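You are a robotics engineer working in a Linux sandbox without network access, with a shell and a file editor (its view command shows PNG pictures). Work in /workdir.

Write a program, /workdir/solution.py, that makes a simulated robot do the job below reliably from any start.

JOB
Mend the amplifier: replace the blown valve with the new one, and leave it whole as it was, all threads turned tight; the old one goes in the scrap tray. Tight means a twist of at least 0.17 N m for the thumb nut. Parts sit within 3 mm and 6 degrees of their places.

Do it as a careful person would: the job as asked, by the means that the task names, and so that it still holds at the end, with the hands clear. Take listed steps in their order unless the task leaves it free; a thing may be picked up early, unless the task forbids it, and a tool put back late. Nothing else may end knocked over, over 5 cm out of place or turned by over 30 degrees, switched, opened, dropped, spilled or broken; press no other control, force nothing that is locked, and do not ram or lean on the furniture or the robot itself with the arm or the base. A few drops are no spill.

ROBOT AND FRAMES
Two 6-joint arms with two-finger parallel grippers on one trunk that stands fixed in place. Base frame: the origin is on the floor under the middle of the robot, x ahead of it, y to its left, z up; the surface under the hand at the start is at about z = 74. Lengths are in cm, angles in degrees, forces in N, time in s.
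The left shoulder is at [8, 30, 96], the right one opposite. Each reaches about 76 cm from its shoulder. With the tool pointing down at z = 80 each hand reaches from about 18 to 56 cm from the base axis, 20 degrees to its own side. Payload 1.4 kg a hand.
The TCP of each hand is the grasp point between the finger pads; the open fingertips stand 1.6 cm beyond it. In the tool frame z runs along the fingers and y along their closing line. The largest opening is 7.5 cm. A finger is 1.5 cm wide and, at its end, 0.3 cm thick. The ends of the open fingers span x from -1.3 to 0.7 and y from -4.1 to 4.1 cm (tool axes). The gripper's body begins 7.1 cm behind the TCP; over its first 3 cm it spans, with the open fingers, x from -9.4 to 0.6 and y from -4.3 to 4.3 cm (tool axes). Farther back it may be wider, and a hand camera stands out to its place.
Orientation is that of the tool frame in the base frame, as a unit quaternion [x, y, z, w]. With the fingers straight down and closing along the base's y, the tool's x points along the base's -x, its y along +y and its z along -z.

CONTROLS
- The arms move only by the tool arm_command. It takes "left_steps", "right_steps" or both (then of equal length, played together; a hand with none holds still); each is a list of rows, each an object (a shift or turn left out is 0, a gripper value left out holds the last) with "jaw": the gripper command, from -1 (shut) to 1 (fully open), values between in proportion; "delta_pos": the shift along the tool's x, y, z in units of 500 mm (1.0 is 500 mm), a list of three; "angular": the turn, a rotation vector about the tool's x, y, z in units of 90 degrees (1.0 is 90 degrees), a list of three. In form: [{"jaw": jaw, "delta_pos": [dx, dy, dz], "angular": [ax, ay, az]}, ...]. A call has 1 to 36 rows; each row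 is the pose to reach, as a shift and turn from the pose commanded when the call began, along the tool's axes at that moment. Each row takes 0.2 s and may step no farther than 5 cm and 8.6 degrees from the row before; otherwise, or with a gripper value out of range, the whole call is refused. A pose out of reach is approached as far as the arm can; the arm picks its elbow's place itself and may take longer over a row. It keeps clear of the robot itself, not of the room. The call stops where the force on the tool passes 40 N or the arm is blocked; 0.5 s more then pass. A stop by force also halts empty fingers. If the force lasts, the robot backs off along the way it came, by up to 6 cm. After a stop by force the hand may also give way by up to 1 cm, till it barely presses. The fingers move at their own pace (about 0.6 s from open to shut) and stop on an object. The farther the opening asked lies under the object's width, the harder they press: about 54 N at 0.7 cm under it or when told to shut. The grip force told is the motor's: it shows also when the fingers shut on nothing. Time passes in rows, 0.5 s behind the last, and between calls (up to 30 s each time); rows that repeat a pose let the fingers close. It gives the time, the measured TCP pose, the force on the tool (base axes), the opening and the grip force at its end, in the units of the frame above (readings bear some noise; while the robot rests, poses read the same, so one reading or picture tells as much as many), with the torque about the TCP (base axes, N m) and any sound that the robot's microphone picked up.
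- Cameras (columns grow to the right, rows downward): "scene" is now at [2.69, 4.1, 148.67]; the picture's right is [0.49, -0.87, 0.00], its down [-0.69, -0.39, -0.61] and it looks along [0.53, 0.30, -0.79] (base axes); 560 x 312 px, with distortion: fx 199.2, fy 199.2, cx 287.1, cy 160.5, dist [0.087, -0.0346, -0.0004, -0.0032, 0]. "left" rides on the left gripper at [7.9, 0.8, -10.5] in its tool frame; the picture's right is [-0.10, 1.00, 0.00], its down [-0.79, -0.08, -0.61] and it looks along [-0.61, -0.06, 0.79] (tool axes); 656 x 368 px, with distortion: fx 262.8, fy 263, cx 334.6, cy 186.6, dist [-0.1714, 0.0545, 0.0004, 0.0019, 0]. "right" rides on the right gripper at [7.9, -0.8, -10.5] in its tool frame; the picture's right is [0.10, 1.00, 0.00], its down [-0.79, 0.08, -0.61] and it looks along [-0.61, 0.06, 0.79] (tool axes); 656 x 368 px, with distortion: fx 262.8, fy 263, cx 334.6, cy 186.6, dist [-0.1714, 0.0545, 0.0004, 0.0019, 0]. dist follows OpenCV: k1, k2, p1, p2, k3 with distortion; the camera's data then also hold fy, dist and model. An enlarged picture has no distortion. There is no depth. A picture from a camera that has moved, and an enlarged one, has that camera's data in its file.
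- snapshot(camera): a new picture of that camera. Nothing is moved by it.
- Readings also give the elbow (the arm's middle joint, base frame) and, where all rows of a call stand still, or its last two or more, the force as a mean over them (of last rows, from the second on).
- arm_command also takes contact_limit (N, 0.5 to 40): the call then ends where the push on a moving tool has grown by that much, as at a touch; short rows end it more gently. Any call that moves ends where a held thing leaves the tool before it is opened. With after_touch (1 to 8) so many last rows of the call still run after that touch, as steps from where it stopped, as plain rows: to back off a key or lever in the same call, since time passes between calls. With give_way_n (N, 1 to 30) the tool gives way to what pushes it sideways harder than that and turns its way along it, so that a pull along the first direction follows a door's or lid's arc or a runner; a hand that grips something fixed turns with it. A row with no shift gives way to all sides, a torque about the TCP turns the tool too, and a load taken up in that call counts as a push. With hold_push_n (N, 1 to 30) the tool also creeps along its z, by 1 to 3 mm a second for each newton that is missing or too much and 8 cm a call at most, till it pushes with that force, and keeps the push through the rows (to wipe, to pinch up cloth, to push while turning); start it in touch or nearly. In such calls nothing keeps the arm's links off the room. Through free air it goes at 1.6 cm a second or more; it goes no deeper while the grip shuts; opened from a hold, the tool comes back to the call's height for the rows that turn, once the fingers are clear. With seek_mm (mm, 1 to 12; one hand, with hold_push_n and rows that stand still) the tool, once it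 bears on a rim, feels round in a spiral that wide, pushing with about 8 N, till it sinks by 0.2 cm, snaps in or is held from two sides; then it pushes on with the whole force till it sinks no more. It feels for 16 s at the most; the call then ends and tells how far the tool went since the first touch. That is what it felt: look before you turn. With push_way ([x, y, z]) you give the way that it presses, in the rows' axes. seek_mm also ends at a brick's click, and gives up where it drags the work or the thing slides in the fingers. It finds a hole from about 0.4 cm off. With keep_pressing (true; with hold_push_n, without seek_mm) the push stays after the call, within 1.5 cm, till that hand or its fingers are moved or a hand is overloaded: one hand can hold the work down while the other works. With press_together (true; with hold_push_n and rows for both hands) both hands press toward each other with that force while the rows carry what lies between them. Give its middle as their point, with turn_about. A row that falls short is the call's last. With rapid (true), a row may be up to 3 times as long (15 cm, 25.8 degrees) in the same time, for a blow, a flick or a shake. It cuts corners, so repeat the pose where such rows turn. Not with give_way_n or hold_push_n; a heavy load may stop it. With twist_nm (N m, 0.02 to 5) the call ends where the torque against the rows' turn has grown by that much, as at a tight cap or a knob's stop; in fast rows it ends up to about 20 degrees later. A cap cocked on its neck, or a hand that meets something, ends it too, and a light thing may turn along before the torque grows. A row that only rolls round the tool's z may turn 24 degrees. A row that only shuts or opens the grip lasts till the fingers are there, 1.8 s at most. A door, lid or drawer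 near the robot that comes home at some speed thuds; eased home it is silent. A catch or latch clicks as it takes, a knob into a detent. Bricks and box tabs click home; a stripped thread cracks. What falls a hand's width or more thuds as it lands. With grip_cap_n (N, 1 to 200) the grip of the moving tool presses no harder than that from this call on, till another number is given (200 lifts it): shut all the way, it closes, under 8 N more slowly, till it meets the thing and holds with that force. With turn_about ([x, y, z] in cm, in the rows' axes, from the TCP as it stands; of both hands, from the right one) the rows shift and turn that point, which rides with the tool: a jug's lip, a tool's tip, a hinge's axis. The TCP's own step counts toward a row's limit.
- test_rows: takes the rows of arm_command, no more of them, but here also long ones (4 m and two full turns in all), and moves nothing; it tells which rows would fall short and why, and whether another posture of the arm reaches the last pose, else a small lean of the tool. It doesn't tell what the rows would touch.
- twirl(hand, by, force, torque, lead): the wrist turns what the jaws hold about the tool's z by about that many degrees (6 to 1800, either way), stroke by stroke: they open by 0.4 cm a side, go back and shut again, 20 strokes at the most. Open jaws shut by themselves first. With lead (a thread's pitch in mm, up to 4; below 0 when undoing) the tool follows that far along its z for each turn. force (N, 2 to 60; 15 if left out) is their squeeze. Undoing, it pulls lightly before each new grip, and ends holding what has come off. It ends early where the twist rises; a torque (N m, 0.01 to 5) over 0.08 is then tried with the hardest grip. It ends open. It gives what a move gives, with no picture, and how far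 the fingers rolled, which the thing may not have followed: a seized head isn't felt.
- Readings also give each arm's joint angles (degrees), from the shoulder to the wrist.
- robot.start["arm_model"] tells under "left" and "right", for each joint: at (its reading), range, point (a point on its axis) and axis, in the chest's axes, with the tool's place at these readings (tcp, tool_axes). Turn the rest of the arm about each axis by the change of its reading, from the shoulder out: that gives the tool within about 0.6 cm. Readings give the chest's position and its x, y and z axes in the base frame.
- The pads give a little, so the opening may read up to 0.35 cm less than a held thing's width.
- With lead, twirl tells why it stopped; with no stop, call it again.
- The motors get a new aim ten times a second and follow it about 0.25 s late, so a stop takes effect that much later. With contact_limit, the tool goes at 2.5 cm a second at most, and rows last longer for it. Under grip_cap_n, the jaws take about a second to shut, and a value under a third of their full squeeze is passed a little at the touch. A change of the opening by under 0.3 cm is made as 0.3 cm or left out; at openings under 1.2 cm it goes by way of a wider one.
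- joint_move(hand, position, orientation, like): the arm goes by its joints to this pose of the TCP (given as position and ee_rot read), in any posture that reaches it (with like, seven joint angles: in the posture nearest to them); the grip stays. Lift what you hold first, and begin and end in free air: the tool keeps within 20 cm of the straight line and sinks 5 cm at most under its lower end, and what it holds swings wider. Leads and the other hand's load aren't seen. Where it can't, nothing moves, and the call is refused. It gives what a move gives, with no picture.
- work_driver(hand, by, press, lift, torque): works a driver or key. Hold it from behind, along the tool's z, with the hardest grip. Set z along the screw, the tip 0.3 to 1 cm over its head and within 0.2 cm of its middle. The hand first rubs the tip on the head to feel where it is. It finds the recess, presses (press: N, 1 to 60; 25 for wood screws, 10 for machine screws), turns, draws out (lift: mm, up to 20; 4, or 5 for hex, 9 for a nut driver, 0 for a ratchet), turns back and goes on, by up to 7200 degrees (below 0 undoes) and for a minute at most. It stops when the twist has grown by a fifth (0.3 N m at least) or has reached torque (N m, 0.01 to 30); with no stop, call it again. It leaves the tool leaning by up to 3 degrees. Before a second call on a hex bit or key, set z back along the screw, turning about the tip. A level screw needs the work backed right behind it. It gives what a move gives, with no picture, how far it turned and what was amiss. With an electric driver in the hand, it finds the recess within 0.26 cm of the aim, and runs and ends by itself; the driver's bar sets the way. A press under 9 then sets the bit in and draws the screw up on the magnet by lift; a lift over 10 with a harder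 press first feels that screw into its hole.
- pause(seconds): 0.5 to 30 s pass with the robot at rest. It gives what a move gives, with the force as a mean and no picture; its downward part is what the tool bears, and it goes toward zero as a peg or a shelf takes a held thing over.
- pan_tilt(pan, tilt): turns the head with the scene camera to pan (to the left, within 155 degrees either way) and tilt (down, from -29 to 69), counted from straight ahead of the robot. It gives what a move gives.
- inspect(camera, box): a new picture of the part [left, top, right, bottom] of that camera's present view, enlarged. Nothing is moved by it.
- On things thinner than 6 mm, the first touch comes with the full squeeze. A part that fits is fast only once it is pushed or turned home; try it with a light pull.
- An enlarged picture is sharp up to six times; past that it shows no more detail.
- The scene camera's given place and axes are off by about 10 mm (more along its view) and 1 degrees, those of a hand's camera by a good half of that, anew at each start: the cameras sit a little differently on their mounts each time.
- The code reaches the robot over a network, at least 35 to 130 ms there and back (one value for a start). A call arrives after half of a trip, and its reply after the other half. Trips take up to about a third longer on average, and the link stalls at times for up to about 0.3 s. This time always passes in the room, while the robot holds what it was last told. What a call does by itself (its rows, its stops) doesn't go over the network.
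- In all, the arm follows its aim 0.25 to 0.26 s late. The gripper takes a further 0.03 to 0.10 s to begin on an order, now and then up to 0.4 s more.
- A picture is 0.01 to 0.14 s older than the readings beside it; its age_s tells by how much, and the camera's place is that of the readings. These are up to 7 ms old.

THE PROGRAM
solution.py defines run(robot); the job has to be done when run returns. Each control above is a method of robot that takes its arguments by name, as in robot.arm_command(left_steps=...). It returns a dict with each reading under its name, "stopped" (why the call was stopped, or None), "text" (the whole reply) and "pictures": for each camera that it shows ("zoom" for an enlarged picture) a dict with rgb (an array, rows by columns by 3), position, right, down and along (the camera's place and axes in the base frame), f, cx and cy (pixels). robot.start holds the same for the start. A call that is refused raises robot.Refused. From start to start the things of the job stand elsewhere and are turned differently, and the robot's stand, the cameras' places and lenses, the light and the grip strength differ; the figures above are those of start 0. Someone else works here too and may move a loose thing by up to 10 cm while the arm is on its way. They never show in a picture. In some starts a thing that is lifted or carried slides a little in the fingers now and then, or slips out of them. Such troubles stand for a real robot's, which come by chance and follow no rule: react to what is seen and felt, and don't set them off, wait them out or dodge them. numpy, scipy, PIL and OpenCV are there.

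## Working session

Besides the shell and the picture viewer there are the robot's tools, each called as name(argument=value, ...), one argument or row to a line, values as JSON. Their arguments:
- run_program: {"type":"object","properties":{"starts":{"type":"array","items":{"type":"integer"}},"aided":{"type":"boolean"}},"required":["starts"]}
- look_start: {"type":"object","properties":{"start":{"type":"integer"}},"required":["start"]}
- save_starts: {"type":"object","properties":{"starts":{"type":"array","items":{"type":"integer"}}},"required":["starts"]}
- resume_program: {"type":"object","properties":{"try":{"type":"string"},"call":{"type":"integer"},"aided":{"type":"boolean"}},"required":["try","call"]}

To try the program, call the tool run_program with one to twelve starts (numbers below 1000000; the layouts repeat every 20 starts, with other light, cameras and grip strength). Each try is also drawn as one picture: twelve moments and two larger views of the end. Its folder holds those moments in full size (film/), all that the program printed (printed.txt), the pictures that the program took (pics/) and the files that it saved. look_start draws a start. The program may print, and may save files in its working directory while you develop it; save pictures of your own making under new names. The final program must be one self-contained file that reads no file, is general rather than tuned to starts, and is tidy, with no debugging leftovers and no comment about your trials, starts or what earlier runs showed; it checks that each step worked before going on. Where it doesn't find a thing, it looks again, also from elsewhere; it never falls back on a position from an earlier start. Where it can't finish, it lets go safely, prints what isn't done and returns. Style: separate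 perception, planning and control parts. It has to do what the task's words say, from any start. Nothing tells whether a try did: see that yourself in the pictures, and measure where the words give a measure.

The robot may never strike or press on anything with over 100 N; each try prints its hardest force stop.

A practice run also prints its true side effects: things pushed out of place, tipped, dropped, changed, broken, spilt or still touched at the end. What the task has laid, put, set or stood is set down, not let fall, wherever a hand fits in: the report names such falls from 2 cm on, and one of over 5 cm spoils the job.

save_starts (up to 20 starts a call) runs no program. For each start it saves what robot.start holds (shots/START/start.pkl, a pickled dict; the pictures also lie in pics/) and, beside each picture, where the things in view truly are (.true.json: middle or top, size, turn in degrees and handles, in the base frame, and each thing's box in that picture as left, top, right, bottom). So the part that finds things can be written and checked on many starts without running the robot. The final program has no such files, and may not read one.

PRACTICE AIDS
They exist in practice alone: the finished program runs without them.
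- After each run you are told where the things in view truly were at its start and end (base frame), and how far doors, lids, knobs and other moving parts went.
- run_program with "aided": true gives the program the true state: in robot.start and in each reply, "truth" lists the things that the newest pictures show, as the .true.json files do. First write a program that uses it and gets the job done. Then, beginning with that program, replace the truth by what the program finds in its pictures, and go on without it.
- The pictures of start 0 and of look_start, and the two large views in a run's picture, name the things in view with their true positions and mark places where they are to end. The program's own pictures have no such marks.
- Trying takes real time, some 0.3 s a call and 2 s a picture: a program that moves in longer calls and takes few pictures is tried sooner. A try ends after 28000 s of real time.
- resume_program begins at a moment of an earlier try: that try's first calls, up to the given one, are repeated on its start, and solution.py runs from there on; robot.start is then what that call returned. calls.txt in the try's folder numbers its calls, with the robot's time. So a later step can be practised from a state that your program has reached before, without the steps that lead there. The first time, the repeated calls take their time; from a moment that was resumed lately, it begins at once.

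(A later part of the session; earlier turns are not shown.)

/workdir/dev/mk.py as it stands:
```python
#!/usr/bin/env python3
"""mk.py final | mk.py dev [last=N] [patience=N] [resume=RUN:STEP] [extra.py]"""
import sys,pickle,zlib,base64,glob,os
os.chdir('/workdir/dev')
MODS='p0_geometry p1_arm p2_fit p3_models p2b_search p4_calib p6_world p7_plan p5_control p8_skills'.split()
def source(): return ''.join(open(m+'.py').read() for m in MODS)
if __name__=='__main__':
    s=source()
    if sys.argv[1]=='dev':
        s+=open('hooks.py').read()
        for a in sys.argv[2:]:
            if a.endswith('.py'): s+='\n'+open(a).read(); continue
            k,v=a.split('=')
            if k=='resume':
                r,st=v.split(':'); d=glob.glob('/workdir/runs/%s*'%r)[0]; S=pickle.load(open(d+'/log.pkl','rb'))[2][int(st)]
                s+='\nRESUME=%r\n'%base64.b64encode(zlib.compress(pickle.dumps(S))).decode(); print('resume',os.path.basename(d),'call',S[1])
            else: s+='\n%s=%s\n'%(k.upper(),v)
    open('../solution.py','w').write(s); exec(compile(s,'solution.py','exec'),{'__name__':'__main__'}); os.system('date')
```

```bash
cd /workdir/dev && ls && wc -l p*.py && ./mk.py dev patience=8 && cd /workdir && OMP_NUM_THREADS=1 python3 -c "import solution; print('ok')"; ls runs | tail -5
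```

```text
D1.pkl
D143.pkl
DF.pkl
body.py
bundle.py
dbg.py
e1.py
ed.py
f1.py
fr.pkl
fr.py
fr2.py
hooks.py
k153.pkl
ld.py
lg.py
lib0.py
mk.py
mock.py
nut2.py
nut3.py
nut4.py
nut5.py
nutset.py
old
p0_geometry.py
p1_arm.py
p2_fit.py
p2b_search.py
p3_models.py
p4_calib.py
p5_control.py
p6_world.py
p7_plan.py
p8_skills.py
pl1.py
pl2.py
pl2b.py
pl3.py
poses5.pkl
r1.txt
r2.txt
rect.py
reg.py
rp.py
slips.py
sm.py
st1.py
st2.py
st3.py
st4.py
st5.py
st6.py
sur.py
survey.pkl
t.py
t2.py
tr.sh
v1.py
v2.py
x_bar.py
x_body.py
x_drop.py
x_fall.py
x_rake.py
x_side.py
x_twist.py
   142 p0_geometry.py
    60 p1_arm.py
   437 p2_fit.py
   167 p2b_search.py
   133 p3_models.py
   118 p4_calib.py
   190 p5_control.py
   327 p6_world.py
   710 p7_plan.py
   874 p8_skills.py
    28 pl1.py
    26 pl2.py
    28 pl2b.py
    14 pl3.py
  3254 total
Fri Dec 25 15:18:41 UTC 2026
ok
045_start187
045_start188
045_start189
045_start192
045_start194
```

```bash
cd /workdir/dev && cat p8_skills.py
```

```text
# =============================================================================
# Control: moving about and looking
# =============================================================================

def required(plan, purpose):
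    if plan is None:
        raise Trouble(f"found no way to {purpose}")
    return plan


class Lookout:
    """Moves the arms through free air and keeps the world up to date from pictures."""

    def __init__(self, rig):
        self.rig, self.arms, self.calibration = rig, rig.arms, rig.calibration
        self.world = World(rig.calibration, rig.arms)
        self.planner = Planner(self.world)

    def travel(self, arm, goal, opening=None, room=2.4):
        path = self.planner.route(arm, goal, max(arm.opening, opening or 0), room)
        arm.droop = np.zeros(6)
        arm.follow(required(path, f"move the {arm.hand} hand there"), step=2.4 if self.world.load(arm) else 4.8,
                   opening=opening)

    def rest(self, arm, room=3.5):
        if gap(arm.pose, self.planner.rest_pose(arm.hand))[0] > 4:
            self.travel(arm, self.planner.rest_pose(arm.hand), room=room)

    def rest_arms(self):
        for arm in self.arms.values():
            self.rest(arm)

    def engage(self, hand):
        """A hand's arm, with the other arm out of its way."""
        self.rest(self.arms[other_hand(hand)])
        return self.arms[hand]

    def picture_of(self, camera, thing, pose=None, margin=8):
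        corners = corners_of(self.world.shape(thing))
        return self.rig.picture(camera, apply(thing.pose if pose is None else pose, corners), margin)

    def measure_mount(self, arm):
        """Find where a hand's camera sits from how it sees the fingers at different openings."""
        fit, good = None, 0
        for opening in (7.5, 3.0, 5.0, 4.0):
            if abs(arm.opening - opening) > 0.3:
                arm.play([arm.aim] * 2, opening)
            view = self.rig.picture(arm.hand, apply(arm.pose, [(1, -6, -4), (1, 6, -4), (0, 0, 3)]))
            latest = self.world.fit_fingers(view, fit)
            if latest.support > 0.6:
                fit, good = latest, good + 1
            if good == 2:
                break
        if fit:
            self.calibration.mount[arm.hand] = inverse(fit.pose) @ CAMERA_MOUNT[arm.hand]

    def calibrate(self, arm):
        """Learn an arm's errors by looking at the amplifier from several sides."""
        target, good = apply(self.world.chassis.pose, (0, 2, 11)), 0
        for tool in self.planner.viewpoints(arm.hand, target, (24, 30, 37, 45), 6, 6):
            self.travel(arm, tool, Arm.OPEN, room=5.5)
            view = self.picture_of(arm.hand, self.world.chassis)
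            if self.world.observe_amplifier(view):
                good += 1
            elif self.world.relearn_arm(view):
                good = 1
            if good == 3:
                return
        if not good:
            raise Trouble(f"the {arm.hand} hand's camera does not find the amplifier")

    def sight_amplifier(self, camera):
        return self.world.observe_amplifier(self.picture_of(camera, self.world.chassis))

    def need_amplifier(self, arm):
        """Look at the amplifier from a hand, and from the head if that fails."""
        view = self.picture_of(arm.hand, self.world.chassis)
        if not self.world.observe_amplifier(view):
            if not self.sight_amplifier("scene"):
                raise Trouble("the amplifier is not where it was")
            self.world.relearn_arm(view)

    def sight(self, thing, *cameras):
        """Correct the place of a thing on the table, or look for it if someone has moved it."""
        likely = None
        for camera in cameras:
            fit = self.world.fit_resting(self.picture_of(camera, thing, margin=25), thing, thing.pose, 0.6, 4)
            if fit.amount > 25 and fit.support > thing.sure:
                thing.put(fit.pose)
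                return
            if fit.amount > 25 and fit.support > 0.52 and np.linalg.norm(thing.middle(fit.pose) - thing.middle()) < 1.2:
                likely = fit
        thing.lose()
        self.find_in(self.rig.picture(cameras[0]), thing)
        if likely and not thing.known:
            thing.put(likely.pose)
        if not thing.known:
            raise Trouble(f"the {thing.name} is not where it was")

    def seems_moved(self, camera, thing):
        """Whether a picture speaks against the place of a thing on the table."""
        fit = self.world.fit_resting(self.picture_of(camera, thing, margin=25), thing, thing.pose, 0.6, 4)
        return fit.amount > 25 and (fit.support < 0.45 or np.linalg.norm(thing.middle(fit.pose) - thing.middle()) > 0.6)

    def sight_load(self, arm, thing):
        """Correct where a thing sits in the hand."""
        view = self.picture_of(arm.hand, thing, margin=25)
        fit = self.world.fit_gripped(view, thing, 0.25, 2.5)
        if fit.support < 0.75:
            wide = self.world.fit_gripped(view, thing, 0.8, 12)
            fit = wide if wide.support > fit.support + 0.1 else fit
        if fit.support > 0.5:
            thing.put(fit.pose, arm)

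    def nearest_free_arms(self, target):
        arms = [arm for arm in self.arms.values() if self.world.load(arm) is None]
        return sorted(arms, key=lambda arm: np.linalg.norm(target - arm_base(arm.hand)))

    def hand_views(self, target, distances, room, count):
        """Bring a camera to some places from which it sees a point. Yields its hand at each."""
        places = ((arm, tool) for arm in self.nearest_free_arms(target)
                  for tool in self.planner.viewpoints(arm.hand, target, distances, room, min(count, 2)))
        for arm, tool in itertools.islice(places, count):
            self.travel(self.engage(arm.hand), tool, Arm.OPEN, room=room - 0.8)
            yield arm.hand

    def outlooks(self):
        """Views of the table: from the head, then from the hands, around the amplifier first."""
        yield self.rig.overview(0.0)
        self.rest_arms()
        for pan in (25.0, -25.0):
            yield self.rig.overview(pan)
        if self.world.chassis.known:
            around = apply(self.world.chassis.pose, [(0, 14, 0), (-15, 4, 0), (15, 4, 0)])
            for target in [*around, *np.column_stack(combinations((40, 65), (0, 25, -25), TABLE))]:
                for hand in self.hand_views(target, (32, 38, 45), 5, 1):
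                    yield self.rig.picture(hand)

    def find_near(self, camera, thing, guess):
        """Find out whether, and how, a thing lies near a pose."""
        view, amplifier = self.picture_of(camera, thing, guess, margin=14), thing is self.world.chassis
        fit = self.world.recognise(view, thing, guess, 2.5)
        thing.known = False
        if fit and amplifier:
            self.calibration.place_amplifier(fit.pose)
            thing.known = self.world.observe_amplifier(view)
        elif fit:
            thing.found_at(fit.pose)
            doubtful = len(thing.slopes) > 1 or fit.support < thing.sure + 0.1
            if doubtful and np.linalg.norm(thing.middle() - view.pose[:3, 3]) > 36:
                self.look_closely(thing)

    def look_closely(self, thing):
        """Check with a hand's camera on a thing that was made out from afar."""
        for hand in self.hand_views(thing.middle(), (20, 25, 31), 3.2, 3):
            self.find_near(hand, thing, thing.pose)
            if thing.known:
                return
        thing.lose()
        self.rest_arms()

    def find_on_seat(self, camera, part):
        """Find out whether a part that was last near its seat sits there, or has stuck over it."""
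        world = self.world
        if part.seat is None or part.offset is None or not world.chassis.known:
            return
        seat = world.chassis.pose @ part.seat
        if np.linalg.norm((part.pose - seat)[:2, 3]) > 4:
            return
        fit = world.fit_seated(self.picture_of(camera, part, seat, 20), part)
        if fit.support < 0.7 or fit.amount < 20:
            part.lose()
        elif not world.near_seat(part, fit.pose, 1.0 if part in world.nuts else 0.6):
            part.put(fit.pose)
        elif not world.fitted(part):
            part.put(seat, world.chassis)

    def find_in(self, view, thing):
        """Look at the likeliest places in a view for a lost thing."""
        self.find_on_seat(view.camera, thing)
        for guess in [] if thing.known else self.world.guesses(view, thing):
            self.find_near(view.camera, thing, guess)
            if thing.known:
                return

    def survey(self, needed, optional=()):
        """Find the things that are lost, and map the table."""
        for number, view in enumerate(self.outlooks()):
            if number == 0 and self.world.chassis.known:
                self.world.chassis.known = self.sight_amplifier("scene")
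            for thing in [*needed, *optional] if number == 0 else needed:
                if not thing.known:
                    self.find_in(self.rig.place_view(view), thing)
            if all(thing.known for thing in needed):
                self.rest_arms()
                self.world.map_table(self.rig.overview(0.0))
                return
        raise Trouble("cannot find the " + " and the ".join(thing.name for thing in needed if not thing.known))

    def locate(self, thing):
        """See to it that a loose thing is known, and lies level with what bears it."""
        if thing.carrier is None:
            if not thing.known:
                self.survey([self.world.chassis, thing])
            thing.put(raised(thing.pose, thing.floor(thing.pose) - thing.bottom(thing.pose)))


# =============================================================================
# Control: handling the parts
# =============================================================================

class Fitting:
    """A gripped part on its way down to its seat. `aside` and heights count from that seat."""

    def __init__(self, arm, chassis, part, pose):
        self.arm, self.chassis, self.part, self.handling = arm, chassis, part, part.handling
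        self.seat = inverse(chassis.pose) @ pose
        self.aside, self.guided = np.zeros(2), False

    def tool(self, height, offset=(0, 0), spin=0.0):
        return (self.chassis.pose @ shift(*(self.aside + offset), height) @ self.seat @ turn_z(spin)
                @ inverse(self.part.offset))

    def place(self):
        x, y, height = (inverse(self.chassis.pose) @ self.part.pose)[:3, 3] - self.seat[:3, 3]
        return np.array([x, y]), height

    def go(self, height, step):
        """Aim for a height. Returns whether the part gets down to it."""
        self.arm.move(self.tool(height), step=step, rest=1)
        return self.place()[1] < height + 0.6

    def line_up(self, height):
        """Come to a height from above, so that the joints trail as they will farther down."""
        for _ in range(3):
            self.go(height + (0.5 if self.guided else 1.3), 0.7)
            if self.guided:
                return
            if self.go(height, 0.45):
                self.arm.trim(self.tool(height), 0.6)
            if np.linalg.norm(self.place()[0] - self.aside) < self.handling.capture:
                return

    def wiggle(self, height, size, phase=0):
        """Slide and turn the part to and fro across its place while it bears down lightly."""
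        angles, spin = np.radians(144 * np.arange(10) + 50 * phase), (5 if self.guided else 3) * size
        tools = [self.tool(height, size * np.array([np.cos(angle), np.sin(angle)]), spin * ((n + phase) % 3 - 1))
                 for n, angle in enumerate(angles)] + [self.tool(height)]
        self.arm.follow([tool for tool in tools for _ in range(2)])

    def lower(self, goal, enough):
        """Go down in short steps toward a height, till the part is below `enough`."""
        search, misses, height = HoleSearch(self.aside, self.handling.capture), 0, self.place()[1]
        while True:
            start, height = self.place()[0], max(height - 1.4, goal)
            free = self.go(height, 0.35 if misses or height < 1.5 else 0.7)
            at, reached = self.place()
            if not self.guided and (free and goal > 0.5 or reached > self.handling.lift - 1.5):
                self.arm.trim(self.tool(height), 0.6)
                free = True
            if not free and enough < reached < self.handling.slides and misses % 2 == 0:
                self.guided = reached < self.handling.catches[0] - 0.5
                size = min(1.0, 0.5 + 0.12 * misses) if self.guided else min(0.7, 0.35 + 0.1 * misses)
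                self.wiggle(reached - (0.45 if self.guided else 0.7), size, misses // 2)
                at, settled = self.place()
                self.guided = settled < self.handling.catches[0] - 0.35
                if settled < reached - 0.35:
                    self.aside, height = at, settled
                    continue
            if reached < enough and height < goal + 0.6:
                break
            if not free:
                misses += 1
                if misses > (4 if self.handling.slides and not self.guided else 18):
                    raise Trouble(f"the {self.part.name} does not go on")
                search.missed(start, at)
                self.aside, height = search.best(), reached + 0.4
                self.line_up(height)
        if np.linalg.norm(at) > 0.85:
            raise Trouble(f"the {self.part.name} has slid off its place")
        if misses:
            self.aside, self.guided = at, True


class Hands(Lookout):
    """Grasps, carries, sets down and mates parts."""

    def aim_from_above(self, arm, thing, grasp, planned):
        """Look at a thing from over it. Returns the tool's pose for a grasp, unless that is far from the plan."""
        tool = thing.pose @ grasp
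        for _ in range(2):
            before, hover = tool, arm.pose
            if self.world.fitted(thing):
                self.need_amplifier(arm)
            else:
                self.sight(thing, arm.hand)
            tool = thing.pose @ grasp
            if ((np.array(gap(planned, tool)) > (1.6, 7)).any() or gap(hover, arm.pose)[0] > 2
                    or self.calibration.margin(arm.hand, tool) < 1.5):
                return None
            if gap(before, tool)[0] < 0.5:
                break
            arm.move(backed_off(tool, HOVER - 1), step=1)
        return tool

    def reach_round(self, arm, thing, planned, opening):
        """Put open fingers round a thing at a tool pose. Returns False if that has to be planned anew."""
        grasp = inverse(thing.pose) @ planned
        self.travel(self.engage(arm.hand), backed_off(planned, HOVER), opening)
        for trusted in (self.world.fitted(thing), True):
            tool = self.aim_from_above(arm, thing, grasp, planned)
            if tool is None:
                return False
            arm.move(backed_off(tool, 2.5), step=1.2)
            arm.settle(backed_off(tool, 2.5), PINCH, 0.2, 1.5, tries=2)
< truncated lines 318-524 >
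...aps in, or at least withstands a light pull."""
        tool, foot, self.rig.sounds = arm.pose, part.pose[:3, 3], ""
        arm.close(40)
        for force in (12, 21, 27, 32, 36):
            arm.push(tool, foot, force)
            if "snap" in self.rig.sounds:
                break
        arm.push(tool, foot, 0)
        if "snap" not in self.rig.sounds:
            tool = arm.pose
            arm.push(tool, foot, -5)
            risen = arm.pose[2, 3] - tool[2, 3]
            arm.push(tool, foot, 3)
            if risen > 0.3:
                raise Trouble(f"the {part.name} did not snap in")

    def check_seated(self, arm, part):
        """See that a part sits on its seat."""
        self.need_amplifier(arm)
        fit = self.world.fit_seated(self.picture_of(arm.hand, part, margin=20), part)
        if fit.support < 0.5 or not self.world.near_seat(part, fit.pose, 0.6):
            part.lose()
            raise Trouble(f"the {part.name} does not sit right")


# =============================================================================
# Control: turning a thumb nut
# =============================================================================

class Wrench:
    """A hand at a thumb nut. Spins count counter-clockwise, in the nut's seat frame."""

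    PITCH, FREE = 0.1, 0.6
    FIRM, TIGHT = 200, 0.3

    def __init__(self, arm, chassis, nut, grasp, low, high):
        self.arm, self.chassis, self.nut = arm, chassis, nut
        self.handling = nut.handling
        self.grasp, self.low, self.high = self.handling.grasps[grasp], low, high
        self.middle = self.spin = (low + high) / 2
        self.height = 0.0

    def nut_pose(self, spin=None):
        return self.chassis.pose @ self.nut.seat @ shift(0, 0, self.height) @ turn_z(self.spin if spin is None else spin)

    def tool(self):
        return self.nut_pose() @ self.grasp

    def advance(self, spin, threaded):
        self.height = np.clip(self.height + threaded * self.PITCH * (spin - self.spin) / 360, 0, self.FREE)
        self.spin = spin

    def sweep(self, end, threaded, pull=0.0, step=24):
        """Motor poses for a turn to a spin, following the thread or not."""
        aims, count = [], max(1, int(np.ceil(abs(end - self.spin) / step)))
        for spin in np.linspace(self.spin, end, count + 1)[1:]:
            self.advance(spin, threaded)
            aims.append(self.arm.aim_for(raised(self.tool(), pull)))
        return aims

    def wind_back(self, spin):
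        """Open the fingers and turn them to a spin."""
        self.arm.open(self.handling.opening - 0.1)
        self.arm.droop /= 2
        self.arm.play(self.sweep(spin, False), rapid=True)
        self.arm.settle(self.tool(), PINCH, 0.15, 3.0, tries=1)
        self.arm.settle(self.tool(), PINCH, 0.4, 5.0, tries=3)

    def stroke(self, end, force, pull=0.0, step=24, **options):
        """Grip the nut and turn it toward a spin. Returns the number of turns, and whether it got there."""
        arm, start = self.arm, self.spin
        aims = [arm.aim] * 2 + self.sweep(end, True, pull, step)
        free = arm.play(aims, 0, rapid=True, grip_cap_n=force, **options)
        if not free:
            x_axis = (inverse(self.nut_pose((start + end) / 2)) @ arm.pose @ inverse(self.grasp))[:3, 0]
            self.advance((start + end) / 2 + bearing(x_axis), True)
        self.nut.put(self.nut_pose(), self.chassis)
        if not arm.grips(self.handling.width):
            raise Trouble("the fingers lost the thumb nut")
        return abs(self.spin - start) / 360, free

    def comes_off(self):
        """Pull lightly, and take the nut away if it follows."""
        self.arm.move(raised(self.tool(), 2.0), step=0.5, rest=1)
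        if self.arm.pose[2, 3] < self.tool()[2, 3] + 0.9:
            self.arm.move(raised(self.tool(), 0.2), step=0.5)
            return False
        self.arm.play(self.sweep(self.middle, False, pull=2.2), rapid=True)
        self.arm.move(raised(self.tool(), HOVER), step=1.2)
        self.nut.put(self.arm.pose @ inverse(self.grasp), self.arm)
        return True

    def is_tight(self):
        """Whether a short, slow turn from a fresh and firm grip meets the twist of a tight nut."""
        self.wind_back(min(self.middle + 36, self.high))
        self.arm.play(self.sweep(self.spin - 6, False))
        self.arm.close(self.FIRM)
        return not self.stroke(max(self.spin - 60, self.low), self.FIRM, step=6, twist_nm=self.TIGHT)[1]


# =============================================================================
# The job
# =============================================================================

@dataclass
class Step:
    """An action on a thing. The job goes on after a step that is not vital has failed."""

    label: str
    action: object
    thing: Thing = None
    vital: bool = True


class Repair(Hands):
    """The steps of the job. Each goes on from whatever state its thing is in."""

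    def __init__(self, rig):
        super().__init__(rig)
        self.holds = {}

    def steps(self):
        world = self.world
        yield Step("finding the parts", self.prepare)
        for part in world.covers:
            yield Step(f"taking off the {part.name}", self.take_off, part)
            yield Step(f"picking up the {part.name}", self.stand_up, part, vital=part not in world.nuts)
        for nut in world.nuts:
            yield Step("picking up the thumb nut", self.stand_up, nut, vital=False)
        yield Step("scrapping the blown valve", self.scrap, world.old_valve)
        for part in (world.new_valve, world.shield, world.bar, world.cage):
            yield Step(f"fitting the {part.name}", self.fit_part, part)
        for nut in sorted(world.nuts[::-1], key=lambda one: not one.known):
            yield Step("tightening a thumb nut", self.fit_nut, nut)
        yield Step("checking the amplifier", self.finish)

    def wake(self):
        """Raise the hands from wherever they start, and move them out of the head's view."""
        for arm in self.arms.values():
            rises = np.arange(0, 12.1, 2)
            arm.move(raised(arm.pose, rises[self.calibration.margin(arm.hand, raised(arm.pose, rises)) > 0].max(initial=0)))
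            self.measure_mount(arm)
            self.rest(arm)

    def prepare(self, _):
        world = self.world
        self.wake()
        self.survey([world.chassis])
        for arm in self.arms.values():
            self.calibrate(self.engage(arm.hand))
        self.rest_arms()
        self.survey([world.chassis, world.tray, world.new_valve], [world.stand])
        self.planner.choose_cage_handling()
        self.planner.allot_spots()

    def wrench_for(self, nut, hold=None):
        hold, low, high = required(self.planner.strokes(nut, hold), "turn the thumb nut")
        wrench = Wrench(self.arms[hold.hand], self.world.chassis, nut, hold.grasp, low, high)
        if self.world.fitted(nut):
            wrench.height = nut.offset[2, 3] - nut.seat[2, 3]
            if not any(self.grasp(nut, hold, wrench.nut_pose()) for _ in range(2)):
                raise Trouble("the amplifier has moved")
        return wrench

    def unscrew(self, nut):
        wrench = self.wrench_for(nut)
        arm, turns = wrench.arm, wrench.height / wrench.PITCH
        if turns == 0:
            self.learn_bias(arm, nut)
        for count in itertools.count():
            if count:
                wrench.wind_back(wrench.low)
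            if count % 5 == 1:
                self.sight_amplifier(arm.hand)
            last = turns + (wrench.high - wrench.spin) / 360 > 5.7
            turns += wrench.stroke(wrench.high, wrench.FIRM if count < 2 else 30, pull=0.7 * last)[0]
            if last and wrench.comes_off():
                return
            if turns > 12:
                raise Trouble("the thumb nut does not come off")

    def take_off(self, part):
        if part.carrier is None:
            return
        if part in self.world.nuts and self.world.fitted(part):
            self.unscrew(part)
        if part not in self.planner.spots or self.planner.transfer(part, self.planner.spot(part)) is None:
            self.planner.allot_spots()
        arm, pose = self.bring(part, lambda: required(self.planner.spot(part), f"put the {part.name} aside"))
        self.holds[part] = Hold(arm.hand, part.grasp)
        self.travel(arm, raised(pose @ inverse(part.offset), HOVER))
        self.sight_load(arm, part)
        self.set_down(arm, part, pose)
        self.sight(part, arm.hand)

    def stand_up(self, part):
        """See to it that a part that may have fallen stands upright on the table."""
        for _ in range(7):
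            self.locate(part)
            if part.carrier is None and part.stands_on_table():
                return
            if self.world.fitted(part):
                self.take_off(part)
            else:
                self.rescue(part)
        raise Trouble(f"the {part.name} does not stand up")

    def scrap(self, valve):
        tray = self.world.tray
        self.locate(tray)
        for _ in range(3):
            arm, pose = self.bring(valve, self.planner.in_tray)
            in_tray, before = inverse(tray.pose) @ pose, tray.pose
            self.travel(arm, raised(pose @ inverse(valve.offset), HOVER))
            self.sight_load(arm, valve)
            self.sight(tray, arm.hand, "scene")
            if (np.array(gap(before, tray.pose)) < (1.5, 8)).all():
                break
        else:
            raise Trouble("the scrap tray does not stay in its place")
        self.set_down(arm, valve, tray.pose @ in_tray)
        self.rest(arm)
        if not self.world.tray_is_filled(self.picture_of("scene", tray)):
            valve.lose()
            raise Trouble("the blown valve is not in the tray")
        self.world.things.remove(valve)

    def fit_part(self, part):
        handling, arm = part.handling, None
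        if not self.world.fitted(part):
            place = self.planner.socket if part is self.world.new_valve else lambda: self.planner.seat(part)
            arm, pose = self.bring(part, place, self.holds.get(part))
            self.mate(arm, part, pose)
            if handling.snaps and angle_between(arm.pose[:3, 2], -UP) > 33:
                self.release(arm, part, self.world.chassis)
                arm = None
        if handling.snaps:
            while arm is None:
                hold, pose = required(self.planner.pressing(part), f"press the {part.name} home")
                arm = self.arms[hold.hand] if self.grasp(part, hold, pose) else None
            self.press_home(arm, part)
        if arm:
            self.release(arm, part, self.world.chassis)
            self.check_seated(arm, part)

    def screw_down(self, wrench):
        """Turn a nut till it is tight. Returns False if it jams early or never gets there."""
        left = wrench.height / wrench.PITCH - wrench.stroke(wrench.low, 15, pull=-0.25, twist_nm=0.3)[0]
        for count in range(70):
            wrench.wind_back(wrench.high)
            if count % 5 == 0:
                self.sight_amplifier(wrench.arm.hand)
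            turns, free = wrench.stroke(wrench.low, 30, pull=-0.25, twist_nm=0.15)
            left -= turns
            if not free and all(wrench.is_tight() for _ in range(3)):
                return left < 2
            if left < -5:
                break
        return False

    def fit_nut(self, nut):
        if self.world.fitted(nut):
            wrench = self.wrench_for(nut)
        else:
            arm, _ = self.bring(nut, lambda: self.planner.seat(nut), self.holds.get(nut))
            wrench = self.wrench_for(nut, Hold(arm.hand, nut.grasp))
            self.mate(arm, nut, wrench.nut_pose(), wrench.FREE)
            wrench.height = wrench.FREE
        tight = self.screw_down(wrench)
        self.release(wrench.arm, nut, self.world.chassis)
        if not tight:
            self.unscrew(nut)
            raise Trouble("the thumb nut did not run down its thread")
        nut.offset = nut.seat

    def finish(self, _):
        self.rest_arms()
        self.rig.overview(0.0)
        if not self.sight_amplifier("scene"):
            raise Trouble("the amplifier does not look as it did")

    def back_off(self):
        """Note what has slipped, open the hands that carry nothing, and get them into free air."""
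        self.rig.call("pause", seconds=1.0)
        for arm in self.arms.values():
            thing = self.world.load(arm)
            if thing and not arm.grips(thing.handling.width, 1.1):
                thing.lose()
            if self.world.load(arm) is None and arm.reading("gripper_force") > 4:
                with suppress(Trouble):
                    arm.relax()
                arm.open(min(Arm.OPEN, max(arm.opening + 1.3, 3.5)))
        for arm in sorted(self.arms.values(), key=lambda one: self.world.load(one) is not None):
            arm.move(self.planner.way_out(arm), step=1.0)
            if self.world.load(arm) is None:
                self.rest(arm)

    def recover(self, thing):
        """After a trouble, look at everything afresh."""
        self.back_off()
        world = self.world
        if thing and not thing.known:
            self.rig.overview(0.0)
            self.find_on_seat("scene", thing)
        lost = [one for one in world.things if not one.known and one.carrier is None and one is not world.stand]
        self.survey([world.chassis], lost)
        if thing and world.fitted(thing):
            self.find_on_seat("scene", thing)
        self.planner.choose_cage_handling()
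        self.planner.spots.clear()

    def give_up(self):
        """Put down what is in the hands, if there is a way, and move them clear."""
        for action in (self.back_off, self.put_down, self.back_off):
            try:
                action()
            except Trouble as trouble:
                print(f"While letting go: {trouble}.")

    def put_down(self):
        for arm in self.arms.values():
            thing = self.world.load(arm)
            if thing in self.world.covers:
                self.take_off(thing)
            elif thing:
                self.scrap(thing)

    def attempt(self, step):
        for count in range(6 if step.vital else 3):
            try:
                if count:
                    self.recover(step.thing)
                step.action(step.thing)
                return True
            except Trouble as trouble:
                print(f"While {step.label}: {trouble}.")
        self.give_up()
        return False

    def run(self):
        """Returns the labels of the steps that are not done."""
        steps = self.steps()
        for step in steps:
            if not self.attempt(step) and step.vital:
                return [one.label for one in (step, *steps) if one.vital]
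        return []


def run(robot):
    undone = Repair(Rig(robot)).run()
    print("Not done: " + "; ".join(undone) + "." if undone else "The amplifier is mended.")
```

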